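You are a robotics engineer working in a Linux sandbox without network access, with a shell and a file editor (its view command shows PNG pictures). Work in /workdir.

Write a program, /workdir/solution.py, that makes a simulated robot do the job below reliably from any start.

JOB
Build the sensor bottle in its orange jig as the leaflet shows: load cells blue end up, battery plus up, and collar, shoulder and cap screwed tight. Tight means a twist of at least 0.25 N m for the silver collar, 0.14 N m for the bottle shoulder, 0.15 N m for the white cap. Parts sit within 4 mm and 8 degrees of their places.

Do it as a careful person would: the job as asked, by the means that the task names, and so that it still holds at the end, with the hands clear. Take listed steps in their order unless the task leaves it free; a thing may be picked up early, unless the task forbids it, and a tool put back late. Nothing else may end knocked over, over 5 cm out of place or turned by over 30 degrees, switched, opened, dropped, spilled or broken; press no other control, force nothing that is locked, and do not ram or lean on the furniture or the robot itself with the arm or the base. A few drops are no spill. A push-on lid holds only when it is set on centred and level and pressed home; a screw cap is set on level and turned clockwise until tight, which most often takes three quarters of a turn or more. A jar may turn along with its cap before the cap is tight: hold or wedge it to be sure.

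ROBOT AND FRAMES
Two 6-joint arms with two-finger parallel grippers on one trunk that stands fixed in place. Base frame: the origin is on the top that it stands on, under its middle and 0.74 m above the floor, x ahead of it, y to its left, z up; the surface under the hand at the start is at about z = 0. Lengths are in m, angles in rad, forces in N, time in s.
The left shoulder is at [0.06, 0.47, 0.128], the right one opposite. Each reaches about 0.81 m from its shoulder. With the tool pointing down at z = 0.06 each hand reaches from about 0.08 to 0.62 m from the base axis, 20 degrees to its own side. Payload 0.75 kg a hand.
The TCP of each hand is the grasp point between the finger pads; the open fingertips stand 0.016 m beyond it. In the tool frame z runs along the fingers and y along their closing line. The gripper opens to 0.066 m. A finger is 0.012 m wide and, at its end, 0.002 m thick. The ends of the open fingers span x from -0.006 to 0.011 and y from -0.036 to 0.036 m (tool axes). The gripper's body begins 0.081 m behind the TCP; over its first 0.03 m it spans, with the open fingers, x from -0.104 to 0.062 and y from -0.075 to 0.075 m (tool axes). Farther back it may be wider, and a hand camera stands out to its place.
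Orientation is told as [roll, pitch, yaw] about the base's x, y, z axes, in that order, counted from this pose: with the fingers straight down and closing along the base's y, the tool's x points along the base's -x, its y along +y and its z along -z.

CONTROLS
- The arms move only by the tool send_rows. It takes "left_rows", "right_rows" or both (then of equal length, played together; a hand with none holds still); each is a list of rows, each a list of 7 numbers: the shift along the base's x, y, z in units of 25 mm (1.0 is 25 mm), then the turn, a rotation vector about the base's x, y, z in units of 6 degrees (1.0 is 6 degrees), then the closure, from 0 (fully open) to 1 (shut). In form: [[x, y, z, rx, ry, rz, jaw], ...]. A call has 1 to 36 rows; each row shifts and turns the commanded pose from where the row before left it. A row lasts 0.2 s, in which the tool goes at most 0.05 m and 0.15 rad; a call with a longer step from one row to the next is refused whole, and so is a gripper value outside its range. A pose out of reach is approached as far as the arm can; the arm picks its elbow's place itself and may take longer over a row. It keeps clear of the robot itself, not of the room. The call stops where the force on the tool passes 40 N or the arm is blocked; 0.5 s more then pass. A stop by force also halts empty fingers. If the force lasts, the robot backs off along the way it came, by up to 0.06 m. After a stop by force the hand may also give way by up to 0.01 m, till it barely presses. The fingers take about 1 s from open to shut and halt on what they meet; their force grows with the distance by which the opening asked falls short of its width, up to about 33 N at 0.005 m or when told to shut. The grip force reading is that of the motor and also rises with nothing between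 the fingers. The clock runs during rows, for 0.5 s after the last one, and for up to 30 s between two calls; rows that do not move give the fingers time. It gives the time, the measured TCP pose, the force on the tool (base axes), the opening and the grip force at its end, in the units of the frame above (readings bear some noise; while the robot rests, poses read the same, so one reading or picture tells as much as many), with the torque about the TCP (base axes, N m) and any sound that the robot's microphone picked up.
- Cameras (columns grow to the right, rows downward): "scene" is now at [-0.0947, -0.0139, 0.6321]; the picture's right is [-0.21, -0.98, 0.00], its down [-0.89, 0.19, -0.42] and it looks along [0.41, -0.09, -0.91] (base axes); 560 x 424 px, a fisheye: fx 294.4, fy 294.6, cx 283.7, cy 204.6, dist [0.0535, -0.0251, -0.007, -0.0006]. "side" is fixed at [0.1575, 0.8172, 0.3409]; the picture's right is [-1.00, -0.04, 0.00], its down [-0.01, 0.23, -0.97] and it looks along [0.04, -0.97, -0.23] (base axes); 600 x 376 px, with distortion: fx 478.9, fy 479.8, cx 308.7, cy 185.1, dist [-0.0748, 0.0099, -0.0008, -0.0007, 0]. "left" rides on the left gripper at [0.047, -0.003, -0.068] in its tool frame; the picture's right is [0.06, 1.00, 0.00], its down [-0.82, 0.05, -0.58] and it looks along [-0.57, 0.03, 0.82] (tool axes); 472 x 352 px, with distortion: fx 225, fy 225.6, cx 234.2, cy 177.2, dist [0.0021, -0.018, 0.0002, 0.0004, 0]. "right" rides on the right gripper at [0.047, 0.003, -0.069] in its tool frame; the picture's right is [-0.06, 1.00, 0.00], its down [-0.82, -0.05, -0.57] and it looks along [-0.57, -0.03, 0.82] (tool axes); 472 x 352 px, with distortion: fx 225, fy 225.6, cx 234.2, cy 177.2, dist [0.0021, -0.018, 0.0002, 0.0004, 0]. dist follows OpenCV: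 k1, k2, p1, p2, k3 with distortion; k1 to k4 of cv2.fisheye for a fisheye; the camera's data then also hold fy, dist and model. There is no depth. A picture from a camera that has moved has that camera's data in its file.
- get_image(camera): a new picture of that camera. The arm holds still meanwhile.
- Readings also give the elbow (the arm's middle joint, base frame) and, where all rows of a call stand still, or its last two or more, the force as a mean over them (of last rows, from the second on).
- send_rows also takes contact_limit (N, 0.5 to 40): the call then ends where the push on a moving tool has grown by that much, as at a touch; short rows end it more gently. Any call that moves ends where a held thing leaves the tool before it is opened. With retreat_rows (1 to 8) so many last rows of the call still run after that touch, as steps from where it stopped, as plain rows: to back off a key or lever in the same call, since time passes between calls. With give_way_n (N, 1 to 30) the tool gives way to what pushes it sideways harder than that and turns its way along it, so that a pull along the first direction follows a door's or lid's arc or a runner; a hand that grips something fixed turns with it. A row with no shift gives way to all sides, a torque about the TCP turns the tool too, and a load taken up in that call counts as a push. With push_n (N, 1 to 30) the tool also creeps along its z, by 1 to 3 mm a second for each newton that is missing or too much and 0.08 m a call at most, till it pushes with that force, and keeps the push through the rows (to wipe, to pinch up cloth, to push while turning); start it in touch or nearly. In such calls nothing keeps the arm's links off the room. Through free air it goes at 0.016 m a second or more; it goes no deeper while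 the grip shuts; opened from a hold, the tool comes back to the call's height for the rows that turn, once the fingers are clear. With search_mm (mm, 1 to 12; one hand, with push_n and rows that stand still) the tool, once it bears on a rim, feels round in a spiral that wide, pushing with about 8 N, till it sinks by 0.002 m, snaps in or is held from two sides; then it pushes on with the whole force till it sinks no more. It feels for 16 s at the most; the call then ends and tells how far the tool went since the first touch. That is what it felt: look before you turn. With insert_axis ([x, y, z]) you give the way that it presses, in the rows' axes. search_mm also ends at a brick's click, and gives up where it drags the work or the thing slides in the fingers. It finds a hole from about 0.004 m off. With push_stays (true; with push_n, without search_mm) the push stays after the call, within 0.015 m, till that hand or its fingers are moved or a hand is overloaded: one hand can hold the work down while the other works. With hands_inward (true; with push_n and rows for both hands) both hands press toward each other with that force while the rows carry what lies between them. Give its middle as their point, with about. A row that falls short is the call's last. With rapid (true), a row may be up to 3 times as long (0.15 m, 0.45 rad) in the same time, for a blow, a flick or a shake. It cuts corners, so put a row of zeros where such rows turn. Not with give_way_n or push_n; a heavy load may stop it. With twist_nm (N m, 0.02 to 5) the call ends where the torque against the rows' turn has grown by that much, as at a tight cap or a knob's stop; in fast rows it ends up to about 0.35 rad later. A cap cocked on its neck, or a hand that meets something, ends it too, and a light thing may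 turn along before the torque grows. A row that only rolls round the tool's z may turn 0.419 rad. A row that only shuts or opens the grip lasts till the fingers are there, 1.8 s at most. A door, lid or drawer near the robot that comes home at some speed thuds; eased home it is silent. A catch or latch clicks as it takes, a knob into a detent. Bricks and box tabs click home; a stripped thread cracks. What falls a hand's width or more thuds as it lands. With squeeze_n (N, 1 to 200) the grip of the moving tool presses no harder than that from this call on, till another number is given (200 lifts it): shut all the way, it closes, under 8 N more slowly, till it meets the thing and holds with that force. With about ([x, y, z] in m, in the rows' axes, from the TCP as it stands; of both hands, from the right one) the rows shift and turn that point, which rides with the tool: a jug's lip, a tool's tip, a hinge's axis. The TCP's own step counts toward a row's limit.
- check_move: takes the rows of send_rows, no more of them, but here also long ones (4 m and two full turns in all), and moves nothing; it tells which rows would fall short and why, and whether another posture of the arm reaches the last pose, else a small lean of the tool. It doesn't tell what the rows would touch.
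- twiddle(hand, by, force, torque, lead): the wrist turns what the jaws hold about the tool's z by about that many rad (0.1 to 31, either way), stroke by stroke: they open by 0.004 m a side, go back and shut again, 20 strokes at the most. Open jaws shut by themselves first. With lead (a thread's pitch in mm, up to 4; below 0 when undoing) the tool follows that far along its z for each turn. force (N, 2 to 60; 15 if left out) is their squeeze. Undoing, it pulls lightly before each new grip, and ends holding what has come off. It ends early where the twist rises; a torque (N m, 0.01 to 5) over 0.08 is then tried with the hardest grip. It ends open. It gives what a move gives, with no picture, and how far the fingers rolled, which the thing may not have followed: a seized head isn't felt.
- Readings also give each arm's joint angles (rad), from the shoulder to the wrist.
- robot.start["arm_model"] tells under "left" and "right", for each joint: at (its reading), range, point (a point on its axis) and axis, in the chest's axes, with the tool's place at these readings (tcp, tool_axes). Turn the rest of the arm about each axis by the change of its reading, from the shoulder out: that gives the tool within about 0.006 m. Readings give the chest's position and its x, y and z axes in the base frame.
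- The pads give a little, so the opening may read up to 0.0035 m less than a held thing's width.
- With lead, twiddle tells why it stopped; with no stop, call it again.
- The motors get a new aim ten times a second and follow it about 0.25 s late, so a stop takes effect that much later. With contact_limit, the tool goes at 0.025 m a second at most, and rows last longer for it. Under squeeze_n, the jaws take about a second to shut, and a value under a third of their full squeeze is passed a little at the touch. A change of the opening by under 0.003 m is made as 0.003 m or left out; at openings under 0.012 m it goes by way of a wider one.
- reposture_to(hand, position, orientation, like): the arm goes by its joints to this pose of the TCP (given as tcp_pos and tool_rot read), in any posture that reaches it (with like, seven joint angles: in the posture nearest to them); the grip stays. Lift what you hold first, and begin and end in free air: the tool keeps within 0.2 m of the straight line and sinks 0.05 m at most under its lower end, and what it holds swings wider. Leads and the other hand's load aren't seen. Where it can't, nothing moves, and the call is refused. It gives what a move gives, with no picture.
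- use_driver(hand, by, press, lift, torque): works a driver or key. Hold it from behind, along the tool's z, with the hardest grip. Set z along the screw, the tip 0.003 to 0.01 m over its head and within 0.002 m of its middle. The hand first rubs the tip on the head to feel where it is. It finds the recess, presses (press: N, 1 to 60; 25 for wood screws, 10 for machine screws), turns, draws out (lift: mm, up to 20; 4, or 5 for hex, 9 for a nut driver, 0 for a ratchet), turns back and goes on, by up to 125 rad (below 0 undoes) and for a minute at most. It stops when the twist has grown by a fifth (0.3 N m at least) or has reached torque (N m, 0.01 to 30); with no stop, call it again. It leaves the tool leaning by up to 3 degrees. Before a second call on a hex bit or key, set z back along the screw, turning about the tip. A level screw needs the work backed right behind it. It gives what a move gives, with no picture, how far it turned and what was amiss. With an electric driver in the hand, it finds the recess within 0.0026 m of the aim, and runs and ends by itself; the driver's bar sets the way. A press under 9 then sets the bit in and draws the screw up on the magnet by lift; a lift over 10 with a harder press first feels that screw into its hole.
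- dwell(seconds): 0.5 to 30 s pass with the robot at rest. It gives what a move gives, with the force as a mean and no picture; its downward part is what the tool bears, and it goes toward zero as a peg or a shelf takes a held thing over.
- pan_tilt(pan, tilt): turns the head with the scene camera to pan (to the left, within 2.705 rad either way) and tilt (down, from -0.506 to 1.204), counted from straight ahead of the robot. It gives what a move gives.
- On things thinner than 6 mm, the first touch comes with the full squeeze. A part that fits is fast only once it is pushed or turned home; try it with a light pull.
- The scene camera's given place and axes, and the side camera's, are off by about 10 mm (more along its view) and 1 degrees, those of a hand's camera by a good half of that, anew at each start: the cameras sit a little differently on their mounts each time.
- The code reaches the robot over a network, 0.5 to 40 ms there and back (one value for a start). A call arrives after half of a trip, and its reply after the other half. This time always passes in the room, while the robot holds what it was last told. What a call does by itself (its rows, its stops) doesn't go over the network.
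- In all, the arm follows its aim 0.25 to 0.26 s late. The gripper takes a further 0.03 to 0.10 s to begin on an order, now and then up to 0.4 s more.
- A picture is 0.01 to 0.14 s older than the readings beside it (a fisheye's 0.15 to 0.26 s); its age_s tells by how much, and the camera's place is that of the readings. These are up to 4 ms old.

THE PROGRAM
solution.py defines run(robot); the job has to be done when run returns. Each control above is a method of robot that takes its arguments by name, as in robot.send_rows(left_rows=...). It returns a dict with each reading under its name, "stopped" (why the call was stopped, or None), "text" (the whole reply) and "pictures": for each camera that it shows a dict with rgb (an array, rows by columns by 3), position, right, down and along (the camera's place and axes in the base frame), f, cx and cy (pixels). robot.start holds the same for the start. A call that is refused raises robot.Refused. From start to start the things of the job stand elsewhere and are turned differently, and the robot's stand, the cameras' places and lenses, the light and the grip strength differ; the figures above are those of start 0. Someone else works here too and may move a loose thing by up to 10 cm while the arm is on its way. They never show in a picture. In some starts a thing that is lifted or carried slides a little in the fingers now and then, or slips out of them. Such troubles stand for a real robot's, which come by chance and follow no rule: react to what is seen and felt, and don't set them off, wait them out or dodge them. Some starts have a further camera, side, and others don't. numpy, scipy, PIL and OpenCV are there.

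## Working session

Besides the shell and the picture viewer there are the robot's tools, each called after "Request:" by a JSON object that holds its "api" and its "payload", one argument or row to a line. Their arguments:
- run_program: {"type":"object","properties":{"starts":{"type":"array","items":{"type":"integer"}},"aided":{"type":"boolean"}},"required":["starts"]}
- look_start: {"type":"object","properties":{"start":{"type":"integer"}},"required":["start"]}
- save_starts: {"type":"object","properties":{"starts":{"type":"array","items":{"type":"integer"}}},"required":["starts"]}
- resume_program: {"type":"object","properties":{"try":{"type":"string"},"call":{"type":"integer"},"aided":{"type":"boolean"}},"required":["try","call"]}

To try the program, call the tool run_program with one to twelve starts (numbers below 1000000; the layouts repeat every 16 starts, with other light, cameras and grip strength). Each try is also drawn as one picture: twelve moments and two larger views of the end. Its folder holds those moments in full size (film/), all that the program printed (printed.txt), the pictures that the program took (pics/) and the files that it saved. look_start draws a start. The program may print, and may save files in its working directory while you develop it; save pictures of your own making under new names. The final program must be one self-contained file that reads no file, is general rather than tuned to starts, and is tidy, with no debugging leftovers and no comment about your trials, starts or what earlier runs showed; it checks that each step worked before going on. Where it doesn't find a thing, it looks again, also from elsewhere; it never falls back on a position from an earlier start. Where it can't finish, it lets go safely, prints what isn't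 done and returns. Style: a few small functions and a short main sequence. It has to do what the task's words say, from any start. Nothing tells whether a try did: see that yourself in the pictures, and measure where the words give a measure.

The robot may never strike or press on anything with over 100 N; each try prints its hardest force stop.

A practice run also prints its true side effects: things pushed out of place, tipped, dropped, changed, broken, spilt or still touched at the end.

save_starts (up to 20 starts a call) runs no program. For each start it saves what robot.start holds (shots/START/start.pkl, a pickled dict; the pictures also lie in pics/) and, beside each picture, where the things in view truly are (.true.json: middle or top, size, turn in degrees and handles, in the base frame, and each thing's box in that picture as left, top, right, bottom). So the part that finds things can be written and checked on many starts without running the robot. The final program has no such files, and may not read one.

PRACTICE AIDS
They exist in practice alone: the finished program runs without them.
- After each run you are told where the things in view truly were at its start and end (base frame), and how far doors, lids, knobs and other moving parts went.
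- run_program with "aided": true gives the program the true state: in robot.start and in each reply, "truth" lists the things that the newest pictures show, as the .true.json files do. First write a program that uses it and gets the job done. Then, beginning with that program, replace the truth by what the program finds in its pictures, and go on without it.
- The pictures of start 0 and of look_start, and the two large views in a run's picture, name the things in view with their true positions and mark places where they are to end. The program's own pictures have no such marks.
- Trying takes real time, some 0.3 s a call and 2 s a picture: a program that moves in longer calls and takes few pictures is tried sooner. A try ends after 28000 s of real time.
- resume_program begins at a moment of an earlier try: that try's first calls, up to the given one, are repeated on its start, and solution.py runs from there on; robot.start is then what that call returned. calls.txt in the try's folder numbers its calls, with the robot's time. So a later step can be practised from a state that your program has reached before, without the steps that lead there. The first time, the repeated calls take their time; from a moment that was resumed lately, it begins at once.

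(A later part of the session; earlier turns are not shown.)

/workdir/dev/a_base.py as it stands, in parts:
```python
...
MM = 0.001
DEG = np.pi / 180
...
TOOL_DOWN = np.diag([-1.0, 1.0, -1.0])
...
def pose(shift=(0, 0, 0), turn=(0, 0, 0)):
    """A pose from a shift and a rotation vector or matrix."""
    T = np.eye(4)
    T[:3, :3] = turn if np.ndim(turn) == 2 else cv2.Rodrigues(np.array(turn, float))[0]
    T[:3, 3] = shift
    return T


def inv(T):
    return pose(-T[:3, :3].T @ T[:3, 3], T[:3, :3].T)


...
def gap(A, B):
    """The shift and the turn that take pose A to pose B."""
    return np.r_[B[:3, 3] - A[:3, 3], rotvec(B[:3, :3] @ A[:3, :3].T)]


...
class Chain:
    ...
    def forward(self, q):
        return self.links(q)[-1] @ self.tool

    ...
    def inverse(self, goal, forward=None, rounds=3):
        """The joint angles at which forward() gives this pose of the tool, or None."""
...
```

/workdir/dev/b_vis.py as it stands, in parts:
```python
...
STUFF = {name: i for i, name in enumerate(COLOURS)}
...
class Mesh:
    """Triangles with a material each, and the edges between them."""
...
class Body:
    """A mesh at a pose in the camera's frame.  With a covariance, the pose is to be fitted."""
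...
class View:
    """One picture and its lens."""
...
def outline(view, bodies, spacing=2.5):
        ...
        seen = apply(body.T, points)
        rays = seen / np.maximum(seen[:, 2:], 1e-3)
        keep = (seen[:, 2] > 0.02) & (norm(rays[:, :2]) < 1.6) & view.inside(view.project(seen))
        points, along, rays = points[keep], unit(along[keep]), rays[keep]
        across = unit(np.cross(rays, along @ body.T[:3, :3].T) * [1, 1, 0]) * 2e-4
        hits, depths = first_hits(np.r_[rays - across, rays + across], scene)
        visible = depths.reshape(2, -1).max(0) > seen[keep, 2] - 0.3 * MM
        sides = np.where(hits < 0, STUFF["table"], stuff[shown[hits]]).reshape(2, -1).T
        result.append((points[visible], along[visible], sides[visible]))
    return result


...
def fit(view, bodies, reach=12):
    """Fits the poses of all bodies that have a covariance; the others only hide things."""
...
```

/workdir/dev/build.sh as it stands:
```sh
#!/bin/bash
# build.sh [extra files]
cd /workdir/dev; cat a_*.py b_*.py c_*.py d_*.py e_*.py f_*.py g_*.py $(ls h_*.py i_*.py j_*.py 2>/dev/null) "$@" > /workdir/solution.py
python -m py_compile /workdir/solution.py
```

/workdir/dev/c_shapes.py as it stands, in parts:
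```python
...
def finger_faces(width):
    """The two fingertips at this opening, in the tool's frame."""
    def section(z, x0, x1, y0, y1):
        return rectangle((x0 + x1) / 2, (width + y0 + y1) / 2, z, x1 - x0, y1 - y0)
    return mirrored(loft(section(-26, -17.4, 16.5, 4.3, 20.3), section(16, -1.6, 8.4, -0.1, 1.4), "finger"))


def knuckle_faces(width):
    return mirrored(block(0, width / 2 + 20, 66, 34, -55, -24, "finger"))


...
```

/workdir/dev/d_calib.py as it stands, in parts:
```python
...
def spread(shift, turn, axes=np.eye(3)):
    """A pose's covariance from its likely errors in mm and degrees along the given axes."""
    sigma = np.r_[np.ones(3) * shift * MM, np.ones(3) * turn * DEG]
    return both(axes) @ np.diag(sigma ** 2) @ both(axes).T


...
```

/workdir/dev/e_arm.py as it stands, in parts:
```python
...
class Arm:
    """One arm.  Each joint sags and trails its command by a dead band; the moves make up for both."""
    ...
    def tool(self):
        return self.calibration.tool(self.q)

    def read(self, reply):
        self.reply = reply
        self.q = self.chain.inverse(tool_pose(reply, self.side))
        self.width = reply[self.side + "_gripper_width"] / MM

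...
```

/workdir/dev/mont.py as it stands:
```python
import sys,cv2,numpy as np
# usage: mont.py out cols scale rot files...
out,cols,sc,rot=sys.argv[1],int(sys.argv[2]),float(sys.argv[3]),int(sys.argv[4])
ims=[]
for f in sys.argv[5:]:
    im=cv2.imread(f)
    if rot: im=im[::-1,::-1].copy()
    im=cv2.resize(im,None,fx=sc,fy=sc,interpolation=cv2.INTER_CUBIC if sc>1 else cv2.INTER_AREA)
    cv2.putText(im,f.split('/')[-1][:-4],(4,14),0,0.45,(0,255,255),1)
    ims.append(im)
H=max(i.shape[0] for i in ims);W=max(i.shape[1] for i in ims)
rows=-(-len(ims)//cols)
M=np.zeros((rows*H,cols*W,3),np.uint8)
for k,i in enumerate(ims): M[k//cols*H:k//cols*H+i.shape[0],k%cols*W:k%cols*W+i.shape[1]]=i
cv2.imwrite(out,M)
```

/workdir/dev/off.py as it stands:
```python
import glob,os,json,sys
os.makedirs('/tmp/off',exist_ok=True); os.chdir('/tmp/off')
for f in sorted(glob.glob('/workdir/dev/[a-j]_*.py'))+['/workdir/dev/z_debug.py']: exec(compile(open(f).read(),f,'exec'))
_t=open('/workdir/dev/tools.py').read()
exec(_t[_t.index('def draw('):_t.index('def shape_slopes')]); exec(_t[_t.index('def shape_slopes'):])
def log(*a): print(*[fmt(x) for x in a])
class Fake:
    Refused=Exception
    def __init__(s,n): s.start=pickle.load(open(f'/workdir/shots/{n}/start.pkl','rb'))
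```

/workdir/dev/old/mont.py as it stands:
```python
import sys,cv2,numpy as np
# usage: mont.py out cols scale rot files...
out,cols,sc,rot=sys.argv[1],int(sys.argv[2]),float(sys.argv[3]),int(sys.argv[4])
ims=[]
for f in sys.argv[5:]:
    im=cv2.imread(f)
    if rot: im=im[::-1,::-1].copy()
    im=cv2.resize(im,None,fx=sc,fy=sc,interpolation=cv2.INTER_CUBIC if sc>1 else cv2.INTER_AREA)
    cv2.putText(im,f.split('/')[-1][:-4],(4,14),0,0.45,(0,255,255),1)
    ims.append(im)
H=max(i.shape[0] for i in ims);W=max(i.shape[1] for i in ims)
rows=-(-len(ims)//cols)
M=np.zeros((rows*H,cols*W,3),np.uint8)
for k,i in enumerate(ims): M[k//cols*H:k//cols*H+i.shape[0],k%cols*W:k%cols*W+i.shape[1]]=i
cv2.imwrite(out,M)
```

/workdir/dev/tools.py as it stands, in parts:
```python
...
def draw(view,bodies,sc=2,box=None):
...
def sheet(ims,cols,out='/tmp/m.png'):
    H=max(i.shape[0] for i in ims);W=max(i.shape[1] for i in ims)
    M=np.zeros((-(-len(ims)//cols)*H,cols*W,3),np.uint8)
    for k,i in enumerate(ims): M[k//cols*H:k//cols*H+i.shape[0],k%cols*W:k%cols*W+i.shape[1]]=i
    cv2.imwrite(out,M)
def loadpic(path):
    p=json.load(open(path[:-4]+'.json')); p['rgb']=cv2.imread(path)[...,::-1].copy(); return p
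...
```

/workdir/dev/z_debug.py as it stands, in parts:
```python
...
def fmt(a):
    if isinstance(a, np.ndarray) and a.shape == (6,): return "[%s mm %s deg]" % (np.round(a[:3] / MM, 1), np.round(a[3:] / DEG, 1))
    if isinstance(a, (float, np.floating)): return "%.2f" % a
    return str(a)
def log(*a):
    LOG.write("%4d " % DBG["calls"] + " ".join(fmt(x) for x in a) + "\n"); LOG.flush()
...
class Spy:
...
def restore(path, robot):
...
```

View /tmp/m.png

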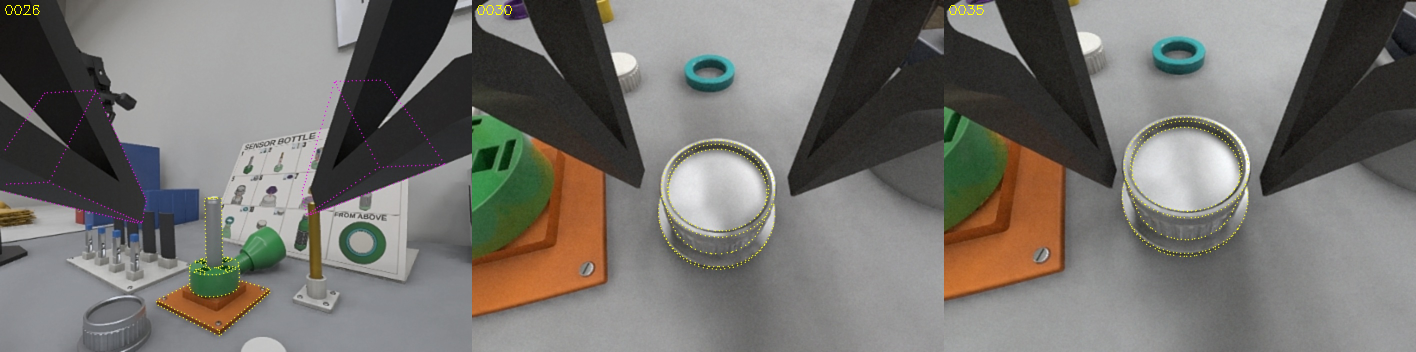

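```bash
cd /workdir/dev; tail -28 ../runs/027_start0/calls.txt | awk '{printf "%s:%s ",$1,$2}'; cat > t4.py <<'EOF'

def run(robot):
    robot = Spy(robot)
    log(robot.start["text"])
    r = robot.dwell(seconds=1); log(r["left_gripper_width"] * 1000, r["left_finger_force"])
    robot.get_image(camera="left"); robot.get_image(camera="side")
EOF
./build.sh z_debug.py t4.py
```

```text
34:109.7 35:109.8 36:110.6 37:111.3 38:112.1 39:112.8 40:113.6 41:114.3 42:115.1 43:115.8 44:116.6 45:117.3 46:118.1 47:118.8 48:119.6 49:120.3 50:121.1 51:121.8 52:122.6 53:123.3 54:124.1 55:124.8 56:125.6 57:126.3 58:127.1 59:127.8 60:128.6 61:129.9 
```

Request:
{"api": "resume_program", "payload": {
  "try": "027_start0",
  "call": 61
}}

```text
start 0: the program ran to its end; ended at 132 s after 3 calls; force stops 0; side effects: sb collar is still touched; picture: runs/028_start0/film.png
truly, at the start (base frame, m): load cell middle [0.225, 0.277, 0.038], turned 0.0 degrees; black grip pad middle [0.281, 0.277, 0.051], turned 180.0 degrees; load cell middle [0.225, 0.222, 0.038], turned 0.0 degrees; black grip pad middle [0.281, 0.222, 0.051], turned 180.0 degrees; load cell middle [0.225, 0.167, 0.038], turned 0.0 degrees; black grip pad middle [0.281, 0.167, 0.051], turned 180.0 degrees; load cell middle [0.225, 0.112, 0.038], turned 0.0 degrees; black grip pad middle [0.281, 0.112, 0.051], turned 180.0 degrees; brass weight middle [0.32, -0.125, 0.062], turned -90.0 degrees; purple sensor board middle [0.304, -0.31, 0.007], turned -175.0 degrees; yellow battery middle [0.205, -0.256, 0.011], turned 74.0 degrees; teal light ring middle [0.118, -0.112, 0.005], turned 55.0 degrees; silver collar middle [0.147, 0.007, 0.015], turned 7.0 degrees; bottle shoulder middle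 [0.362, -0.014, 0.025], turned 66.0 degrees; white cap middle [0.192, -0.125, 0.009], turned -129.0 degrees; bottle frame middle [0.255, -0.02, 0.066], turned -90.0 degrees
truly, at the end (base frame, m): load cell middle [0.225, 0.277, 0.038], turned 0.0 degrees; black grip pad middle [0.281, 0.277, 0.051], turned 180.0 degrees; load cell middle [0.225, 0.222, 0.038], turned 0.0 degrees; black grip pad middle [0.281, 0.222, 0.051], turned 180.0 degrees; load cell middle [0.225, 0.167, 0.038], turned 0.0 degrees; black grip pad middle [0.281, 0.167, 0.051], turned 180.0 degrees; load cell middle [0.225, 0.112, 0.038], turned 0.0 degrees; black grip pad middle [0.281, 0.112, 0.051], turned 180.0 degrees; brass weight middle [0.32, -0.125, 0.062], turned -90.0 degrees; purple sensor board middle [0.304, -0.31, 0.007], turned -175.0 degrees; yellow battery middle [0.205, -0.256, 0.011], turned 74.0 degrees; teal light ring middle [0.118, -0.112, 0.005], turned 55.0 degrees; silver collar middle [0.149, 0.006, 0.015], turned 8.0 degrees; bottle shoulder middle [0.362, -0.014, 0.025], turned 66.0 degrees; white cap middle [0.192, -0.125, 0.009], turned -129.0 degrees; bottle frame middle [0.255, -0.02, 0.066], turned -90.0 degrees
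truly, parts that move: oscilloscope scale knob turns from 0 (shut) to 270 (open) degrees: 0 at the start, 0 to 0 on the way, 0 at the end
```

```bash
cd /workdir; grep -v "^right\|^chest" runs/028_start0/log.txt | cut -c1-200;  python dev/mont.py /tmp/m.png 2 1.2 0 $(ls runs/028_start0/pics/*.png | tail -2)
```

```text
   0 clock: 129.9
left_tcp_pos: [0.1448, 0.0001, 0.0167]
left_tool_rot: [0.011, -0.012, -1.877]
left_force: [-4.5, 19.8, 23.8]
left_mean force: [-3.67, 18.63, 23.6]
left_wrist_torque: [0.03, -0.54, 0.21]
left_gripper_width: 0.0612
left_finger_force: 33.1
left_joint angles: [1.395, 0.548, 0.0, 1.494, -0.005, 1.084, -0.48]
left_elbow: [0.0961, 0.266, 0.3528]
left joints allow a turn about the tool's z of: [2.443, -3.491]
head pan, tilt: [-0.211, 1.138]
   1 61.20 32.60
```

View /tmp/m.png

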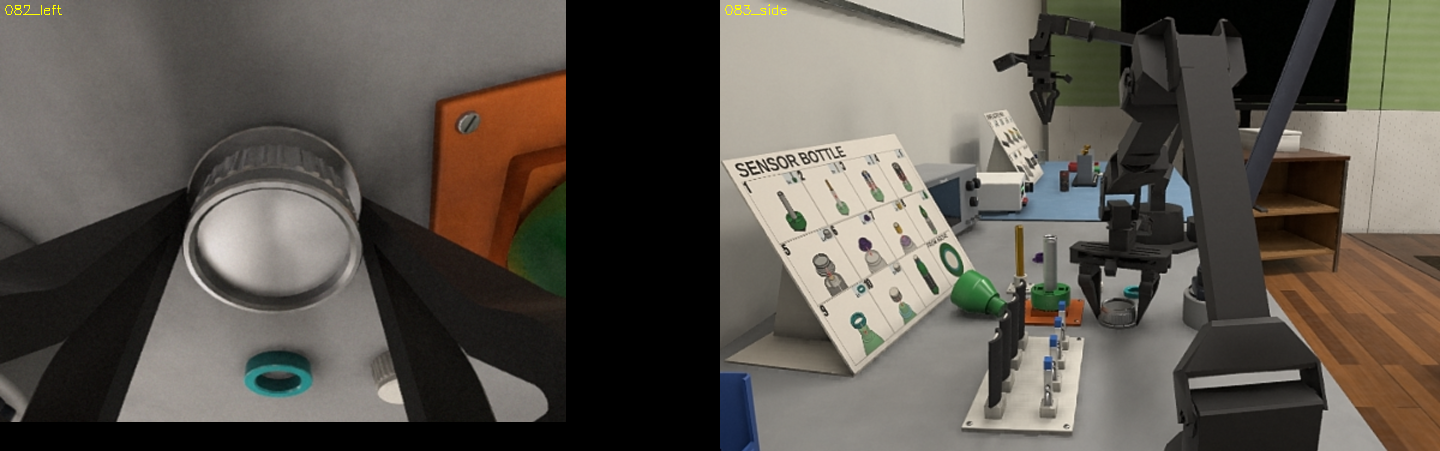

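```bash
cd /workdir; grep "calibrate " runs/027_start0/log.txt | cut -c1-200; cat > /tmp/q.py <<'EOF'
exec(open('/workdir/dev/off.py').read())
for r in ('016','024','027'):
    b=restore(f'/workdir/runs/{r}_start0/state_calibrated.pkl',Fake(0))
    for a in b.arms:
        c=a.calibration
        print(r,a.side,fmt(gap(a.told_mount,c.first_mount)),fmt(gap(a.told_mount,c.mount)),np.round(c.errors[:6]/DEG,1),fmt(c.errors[18:24]))
        q=a.chain.inverse(pose([.1448,0,.0167],TOOL_DOWN)); print('    ',fmt(gap(a.chain.forward(q),c.tool(q))))
EOF
python /tmp/q.py;  python dev/mont.py /tmp/m.png 3 0.5 0 $(ls runs/027_start0/ov/*.jpg | head -6)
```

```text
   4 calibrate left [[-5.8 17.   0.9] mm [ 1.3  0.8 -1.4] deg] 0.87/331 0.66/244
   6 calibrate left [[13.1 22.5 -6. ] mm [0.3 0.5 2.3] deg] 0.73/228 0.64/229
   8 calibrate left [[ 9.4  6.8 -3. ] mm [ 0.4 -0.7  2.3] deg] 0.73/247 0.59/216
  10 calibrate left [[ 5.  -4.6 -2.3] mm [1.  0.2 0.6] deg] 0.90/358 0.62/222
  13 calibrate left [[1.8 3.1 0.9] mm [-0.2  0.1 -0.2] deg] 0.88/365 0.63/241
  16 calibrate right [[  8.9 -12.7  -6.3] mm [-2.3  0.2 -0.3] deg] 0.91/374 0.52/221
  18 calibrate right [[-1.  -6.9 -0.1] mm [-0.1  0.2  0. ] deg] 0.88/369 0.52/221
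  21 calibrate right [[ 0.1 -0.4 -0.6] mm [ 0.1  0.2 -0.1] deg] 0.89/381 0.46/198
  24 calibrate right [[-4.1  5.3 -0.6] mm [0.6 1.  0.9] deg] 0.78/255 0.41/179
  26 calibrate right [[-0.7  0.3  0.5] mm [0.6 0.9 0.4] deg] 0.72/296 0.40/154
016 left [[10.2  0.4 -1.2] mm [-0.3  0.7 -0.2] deg] [[10.1  0.5 -1.8] mm [-0.1  0.7 -0.1] deg] [-0.2 -0.1  0.3  0.5  0.5 -1.6] [[3.2 1.1 2. ] mm [ 0.  -0.1  0.1] deg]
     [[ 2.8  5.  -0.1] mm [ 0.8  0.5 -1.2] deg]
016 right [[-0.6 -7.8 -0. ] mm [-0.5 -0.1 -0.7] deg] [[-2.4 -5.7  0.7] mm [-0.2 -0.2 -1. ] deg] [ 0.1  0.8 -1.1 -0.9  2.5  1.3] [[ 4.  -0.7 -3. ] mm [0.  0.1 0. ] deg]
     [[ 5.7 -5.1 -4.4] mm [-2.3 -0.4 -0.9] deg]
024 left [[6.1 9.2 8.7] mm [1.2 0.6 3.3] deg] [[8.2 6.1 6.9] mm [0.2 0.9 3.8] deg] [-0.6 -1.3  1.6  0.5  0.2  1.9] [[ 1.3 -2.5  7. ] mm [ 0.  -0.2  0.1] deg]
     [[2.4 6.6 7.4] mm [0.9 0.5 2.6] deg]
024 right [[-2.4 -3.4  5.5] mm [ 0.2 -0.2  0.6] deg] [[-2.8 -3.5  5.1] mm [-0.  -0.2  0.6] deg] [ 0.2  0.6 -0.7 -0.9  2.3 -0. ] [[ 5.3 -1.   1.1] mm [0.  0.1 0.1] deg]
     [[ 4.3 -6.3 -0.7] mm [-2.4 -0.3  0.7] deg]
027 left [[6.  9.2 8.8] mm [1.2 0.7 3.3] deg] [[8.2 6.  7. ] mm [0.2 0.9 3.8] deg] [-0.4 -1.2  1.4  0.5  0.3  2.1] [[ 2.1 -1.9  7.1] mm [ 0.  -0.1  0.1] deg]
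     [[2.2 6.6 7.5] mm [0.8 0.4 2.6] deg]
027 right [[-0.9 -7.   1.1] mm [-0.3 -0.1 -0.4] deg] [[-2.2 -5.4  1.5] mm [-0.2 -0.3 -0.6] deg] [ 0.1  0.6 -0.7 -0.9  2.3  1. ] [[ 3.9  0.2 -1.7] mm [0.  0.1 0. ] deg]
     [[ 5.4 -5.6 -3.2] mm [-2.4 -0.3 -0.7] deg]
```

View /tmp/m.png

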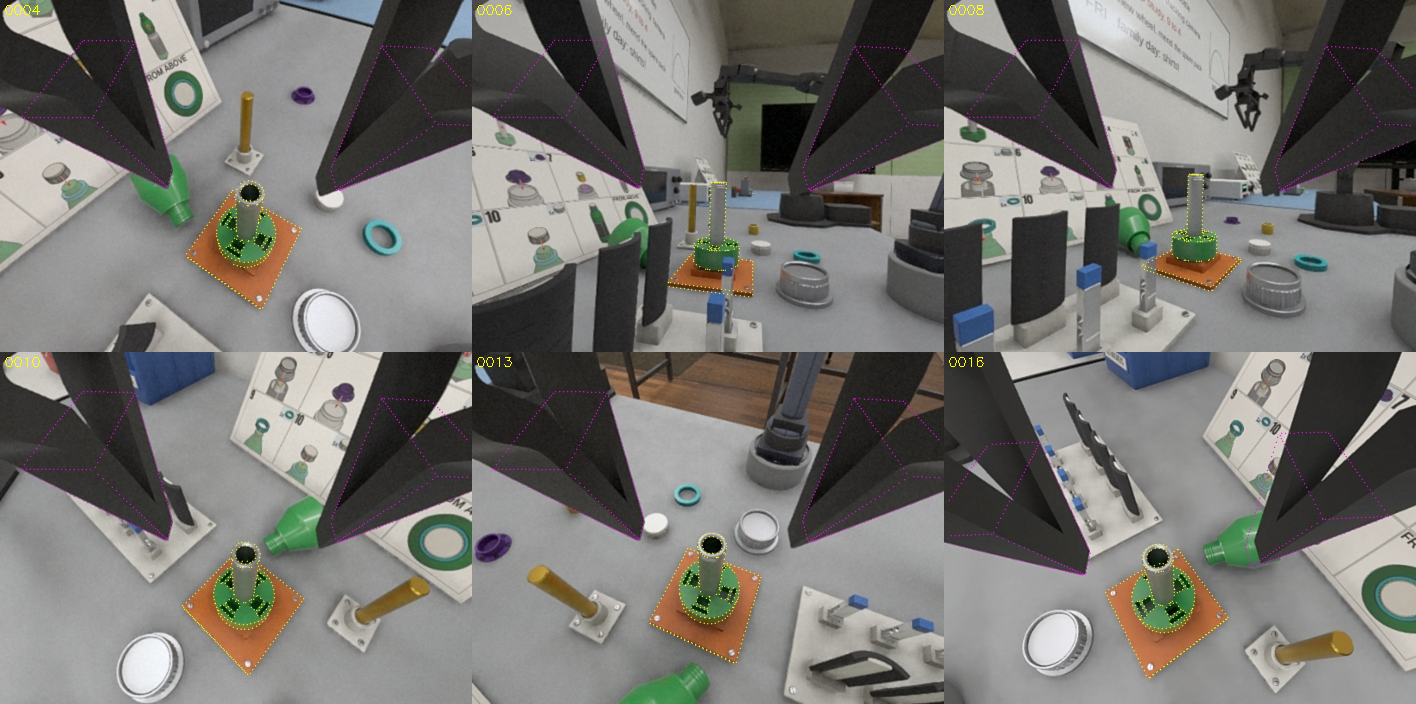

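```bash
cd /workdir; cat > /tmp/q.py <<'EOF'
exec(open('/workdir/dev/off.py').read())
b=restore(f'/workdir/runs/016_start0/state_calibrated.pkl',Fake(0)); b2=restore(f'/workdir/runs/027_start0/state_calibrated.pkl',Fake(0))
P=sorted(glob.glob('/workdir/runs/027_start0/pics/*left.png'))
v=View(loadpic(P[-1]))
ims=[]
for bb in (b,b2):
    a=bb.arms[0]
    im=draw(v,[Body(Mesh(finger_faces(66)),inv(a.calibration.first_mount),spread(1,1))],3)[::-1,::-1]
    ims.append(im[60:660])
sheet(ims,1)
EOF
python /tmp/q.py
```

```text
(no output)
```

View /tmp/m.png

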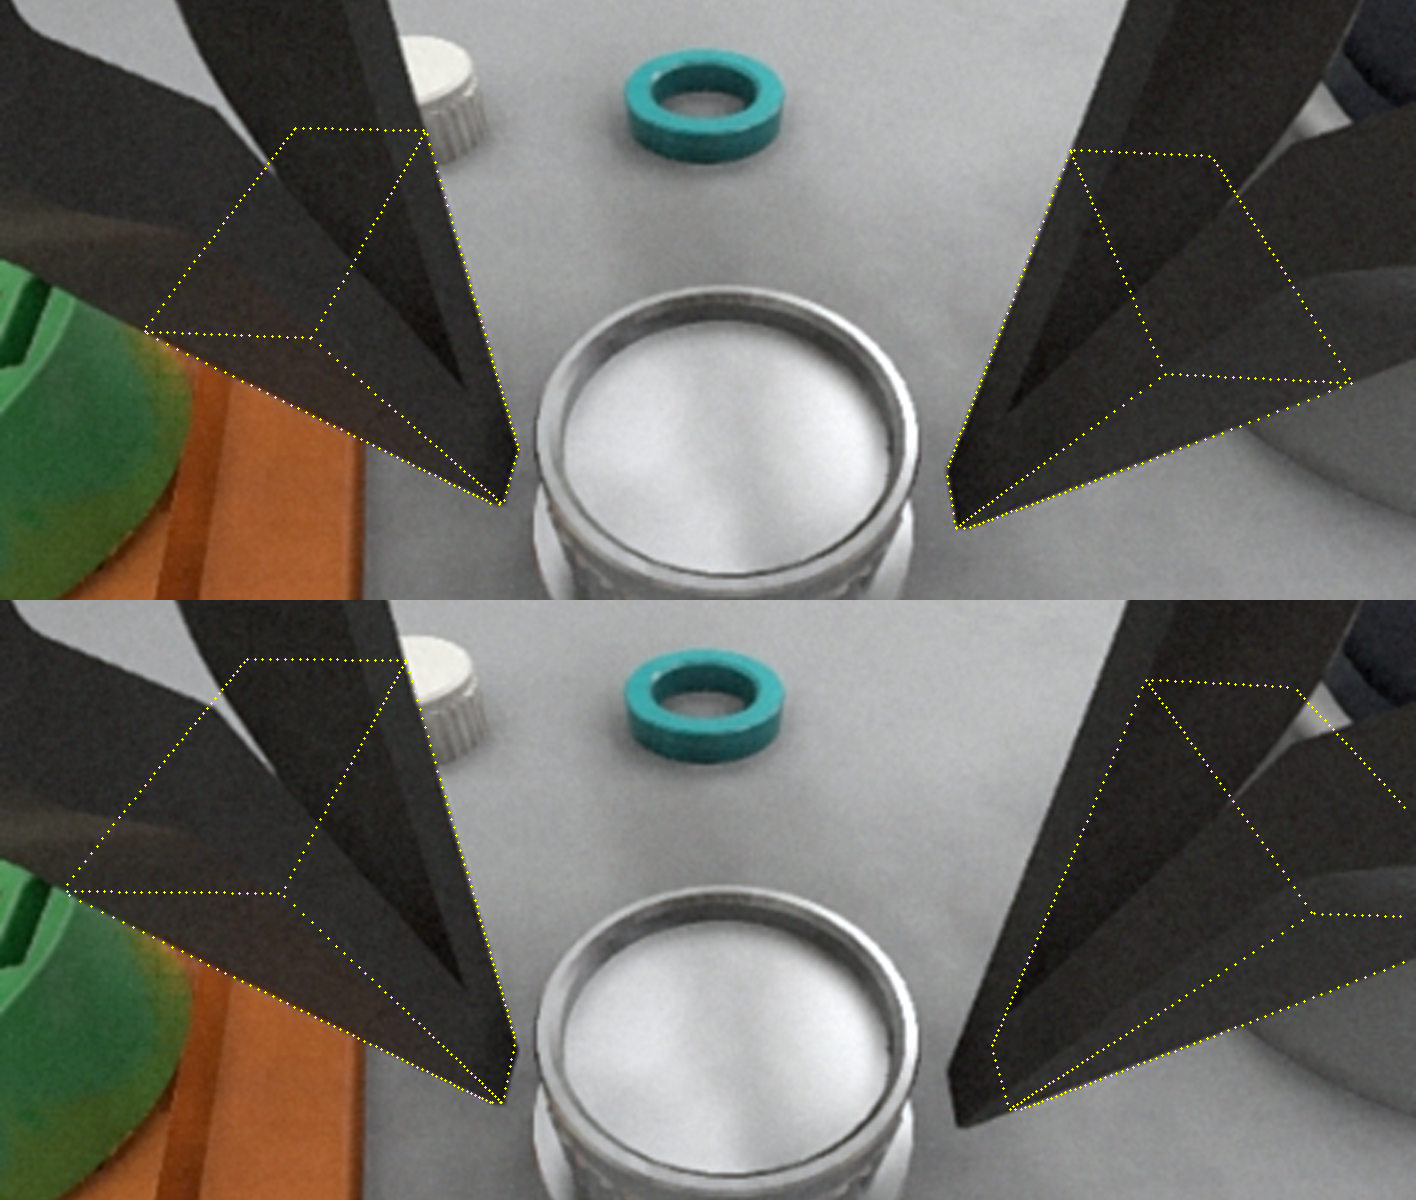

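```bash
cd /workdir/dev; python - <<'EOF'
s=open('b_vis.py').read()
s=s.replace('''        result.append((points[visible], along[visible], sides[visible]))''','''        visible &= np.any(sides != STUFF["finger"], axis=1)
        result.append((points[visible], along[visible], sides[visible]))''')
s+='''

def best_fit(view, mesh, guesses, cov, reach, others=()):
    """Fits the mesh from each of these poses.  Returns the body that suits the picture best."""
    bodies = [Body(mesh, T, cov) for T in guesses]
    for body in bodies:
        fit(view, [body, *others], reach)
    best = max(bodies, key=lambda body: body.match)
    fit(view, [best, *others], 4)
    return best
'''
open('b_vis.py','w').write(s)
EOF
cat > /tmp/q.py <<'EOF'
exec(open('/workdir/dev/off.py').read())
def mount(v,told):
    return best_fit(v,Mesh(finger_faces(66)),[pose(Z*d*MM)@inv(told) for d in range(-12,13,4)],spread(5,0.6),35,[Body(Mesh(knuckle_faces(66)),inv(told))])
t0=time.time()
for n in range(int(sys.argv[1]),16,2):
    f=Fake(n)
    for side in ('left','right'):
        a=Arm(f,side); v=View(f.start['pictures'][side])
        b=mount(v,a.told_mount)
        print(n,side,fmt(gap(a.told_mount,inv(b.T))),'%.2f/%d'%(b.match,b.count),np.round(np.sqrt(np.diag(b.doubt))/np.r_[[MM]*3,[DEG]*3],1))
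print(time.time()-t0)
EOF
python /tmp/q.py 0 > /tmp/p0.txt & python /tmp/q.py 1 > /tmp/p1.txt; wait; cat /tmp/p0.txt /tmp/p1.txt
```

```text
0 left [[10.3  0.6 -1.2] mm [-0.2  0.6 -0.1] deg] 0.97/166 [0.1 0.1 0.4 0.3 0.3 0.1]
0 right [[-2.8 -3.5  6.4] mm [ 0.1 -0.   0.6] deg] 1.00/178 [0.1 0.1 0.3 0.2 0.3 0.1]
2 left [[  0.7  -4.8 -14.2] mm [-0.2  0.  -0.1] deg] 0.85/165 [0.1 0.2 0.4 0.2 0.3 0.1]
2 right [[-0.1  1.4  9.1] mm [0.1 0.1 0.2] deg] 0.82/141 [0.2 0.1 0.3 0.3 0.4 0.1]
4 left [[-8.  -0.3  8.1] mm [ 0.1 -0.  -0. ] deg] 0.99/182 [0.1 0.1 0.2 0.2 0.3 0.1]
4 right [[-0.6  2.1 -5.1] mm [-0.3  0.1  0.1] deg] 0.98/183 [0.1 0.1 0.3 0.2 0.2 0.1]
6 left [[-0.2 -5.8 -4.1] mm [-0.3 -0.3 -0.4] deg] 0.96/178 [0.1 0.2 0.3 0.2 0.3 0.1]
6 right [[ 2.9 -2.3 -9.7] mm [-0.3  0.3  0.3] deg] 0.95/176 [0.1 0.2 0.4 0.2 0.3 0.1]
8 left [[-5.9 -0.4 10.5] mm [-0.2  0.  -0.2] deg] 0.97/172 [0.1 0.1 0.2 0.3 0.3 0.1]
8 right [[ 0.6  0.7 -0. ] mm [ 0.1  0.3 -0.2] deg] 0.98/176 [0.1 0.2 0.3 0.2 0.3 0.1]
10 left [[-6.5  1.7 -2.7] mm [-0.1  0.5 -0.4] deg] 0.92/174 [0.1 0.2 0.3 0.2 0.3 0.1]
10 right [[-3.5  1.   0.6] mm [-0.2  0.5  0.2] deg] 0.89/162 [0.1 0.1 0.3 0.2 0.3 0.1]
12 left [[-4.6 -4.5  1.2] mm [-0.2  0.3 -0.2] deg] 0.92/172 [0.1 0.1 0.3 0.2 0.2 0.1]
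12 right [[-1.1  2.8  4.8] mm [-0.2  0.2 -1.1] deg] 0.75/134 [0.1 0.2 0.4 0.3 0.4 0.1]
14 left [[-0.9  0.1  5.6] mm [-0.1  0.2 -0. ] deg] 0.86/153 [0.1 0.1 0.3 0.3 0.3 0.1]
14 right [[ 4.9 -0.8 -9.4] mm [0.1 0.2 0.2] deg] 0.95/176 [0.1 0.1 0.2 0.2 0.3 0.1]
8.175678014755249
1 left [[-5.5  2.5 -4. ] mm [-0.5  0.3 -0.1] deg] 0.98/190 [0.1 0.2 0.3 0.2 0.2 0.1]
1 right [[-0.3  0.9  1.2] mm [0.4 0.1 0.1] deg] 0.99/180 [0.1 0.1 0.3 0.2 0.3 0.1]
3 left [[-3.8  2.4  1.2] mm [-0.4 -0.2  0.2] deg] 0.98/184 [0.1 0.1 0.3 0.2 0.3 0.1]
3 right [[12.5  3.6 -2.8] mm [-0.   0.6  0.1] deg] 0.97/165 [0.1 0.2 0.4 0.3 0.3 0.1]
5 left [[-1.9 -7.6 -1. ] mm [-0.1  0.3 -0.2] deg] 0.76/143 [0.1 0.1 0.3 0.3 0.3 0.2]
5 right [[ 0.2  4.3 -5.8] mm [ 0.  -0.   0.1] deg] 0.97/182 [0.1 0.1 0.3 0.2 0.2 0.1]
7 left [[-2.4  0.1 -1.1] mm [-0.2  0.2  0.2] deg] 0.94/177 [0.1 0.2 0.3 0.2 0.2 0.1]
7 right [[ 1.3 -3.8  5.7] mm [ 0.  -0.   0.5] deg] 0.98/168 [0.1 0.1 0.3 0.3 0.3 0.1]
9 left [[ 5.3 -1.  -2.9] mm [-0.2  0.2  0. ] deg] 1.00/180 [0.1 0.2 0.3 0.2 0.3 0.1]
9 right [[-2.4 -4.6 -1. ] mm [ 0.3 -0.4  0.4] deg] 0.93/171 [0.1 0.2 0.3 0.2 0.3 0.1]
11 left [[2.7 4.5 2.1] mm [-0.5 -0.3  0.1] deg] 1.00/175 [0.1 0.1 0.3 0.2 0.3 0.1]
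11 right [[-6.5 -0.8 -0.5] mm [-0.2  0.   0.9] deg] 0.99/188 [0.1 0.1 0.3 0.2 0.2 0.1]
13 left [[ 0.1  2.7 -2.5] mm [-0.5  0.5  0.2] deg] 0.96/177 [0.1 0.2 0.3 0.2 0.3 0.1]
13 right [[ 8.5  1.5 -7.8] mm [-0.  -0.2 -0.1] deg] 0.91/165 [0.1 0.2 0.4 0.2 0.3 0.1]
15 left [[ 4.6 -6.  -6.5] mm [ 0.1 -0.   0.2] deg] 0.86/159 [0.1 0.2 0.4 0.2 0.3 0.1]
15 right [[-0.8 -2.8  7.8] mm [ 0.8  0.5 -0.1] deg] 1.00/173 [0.1 0.1 0.3 0.3 0.3 0.1]
8.285600662231445
```

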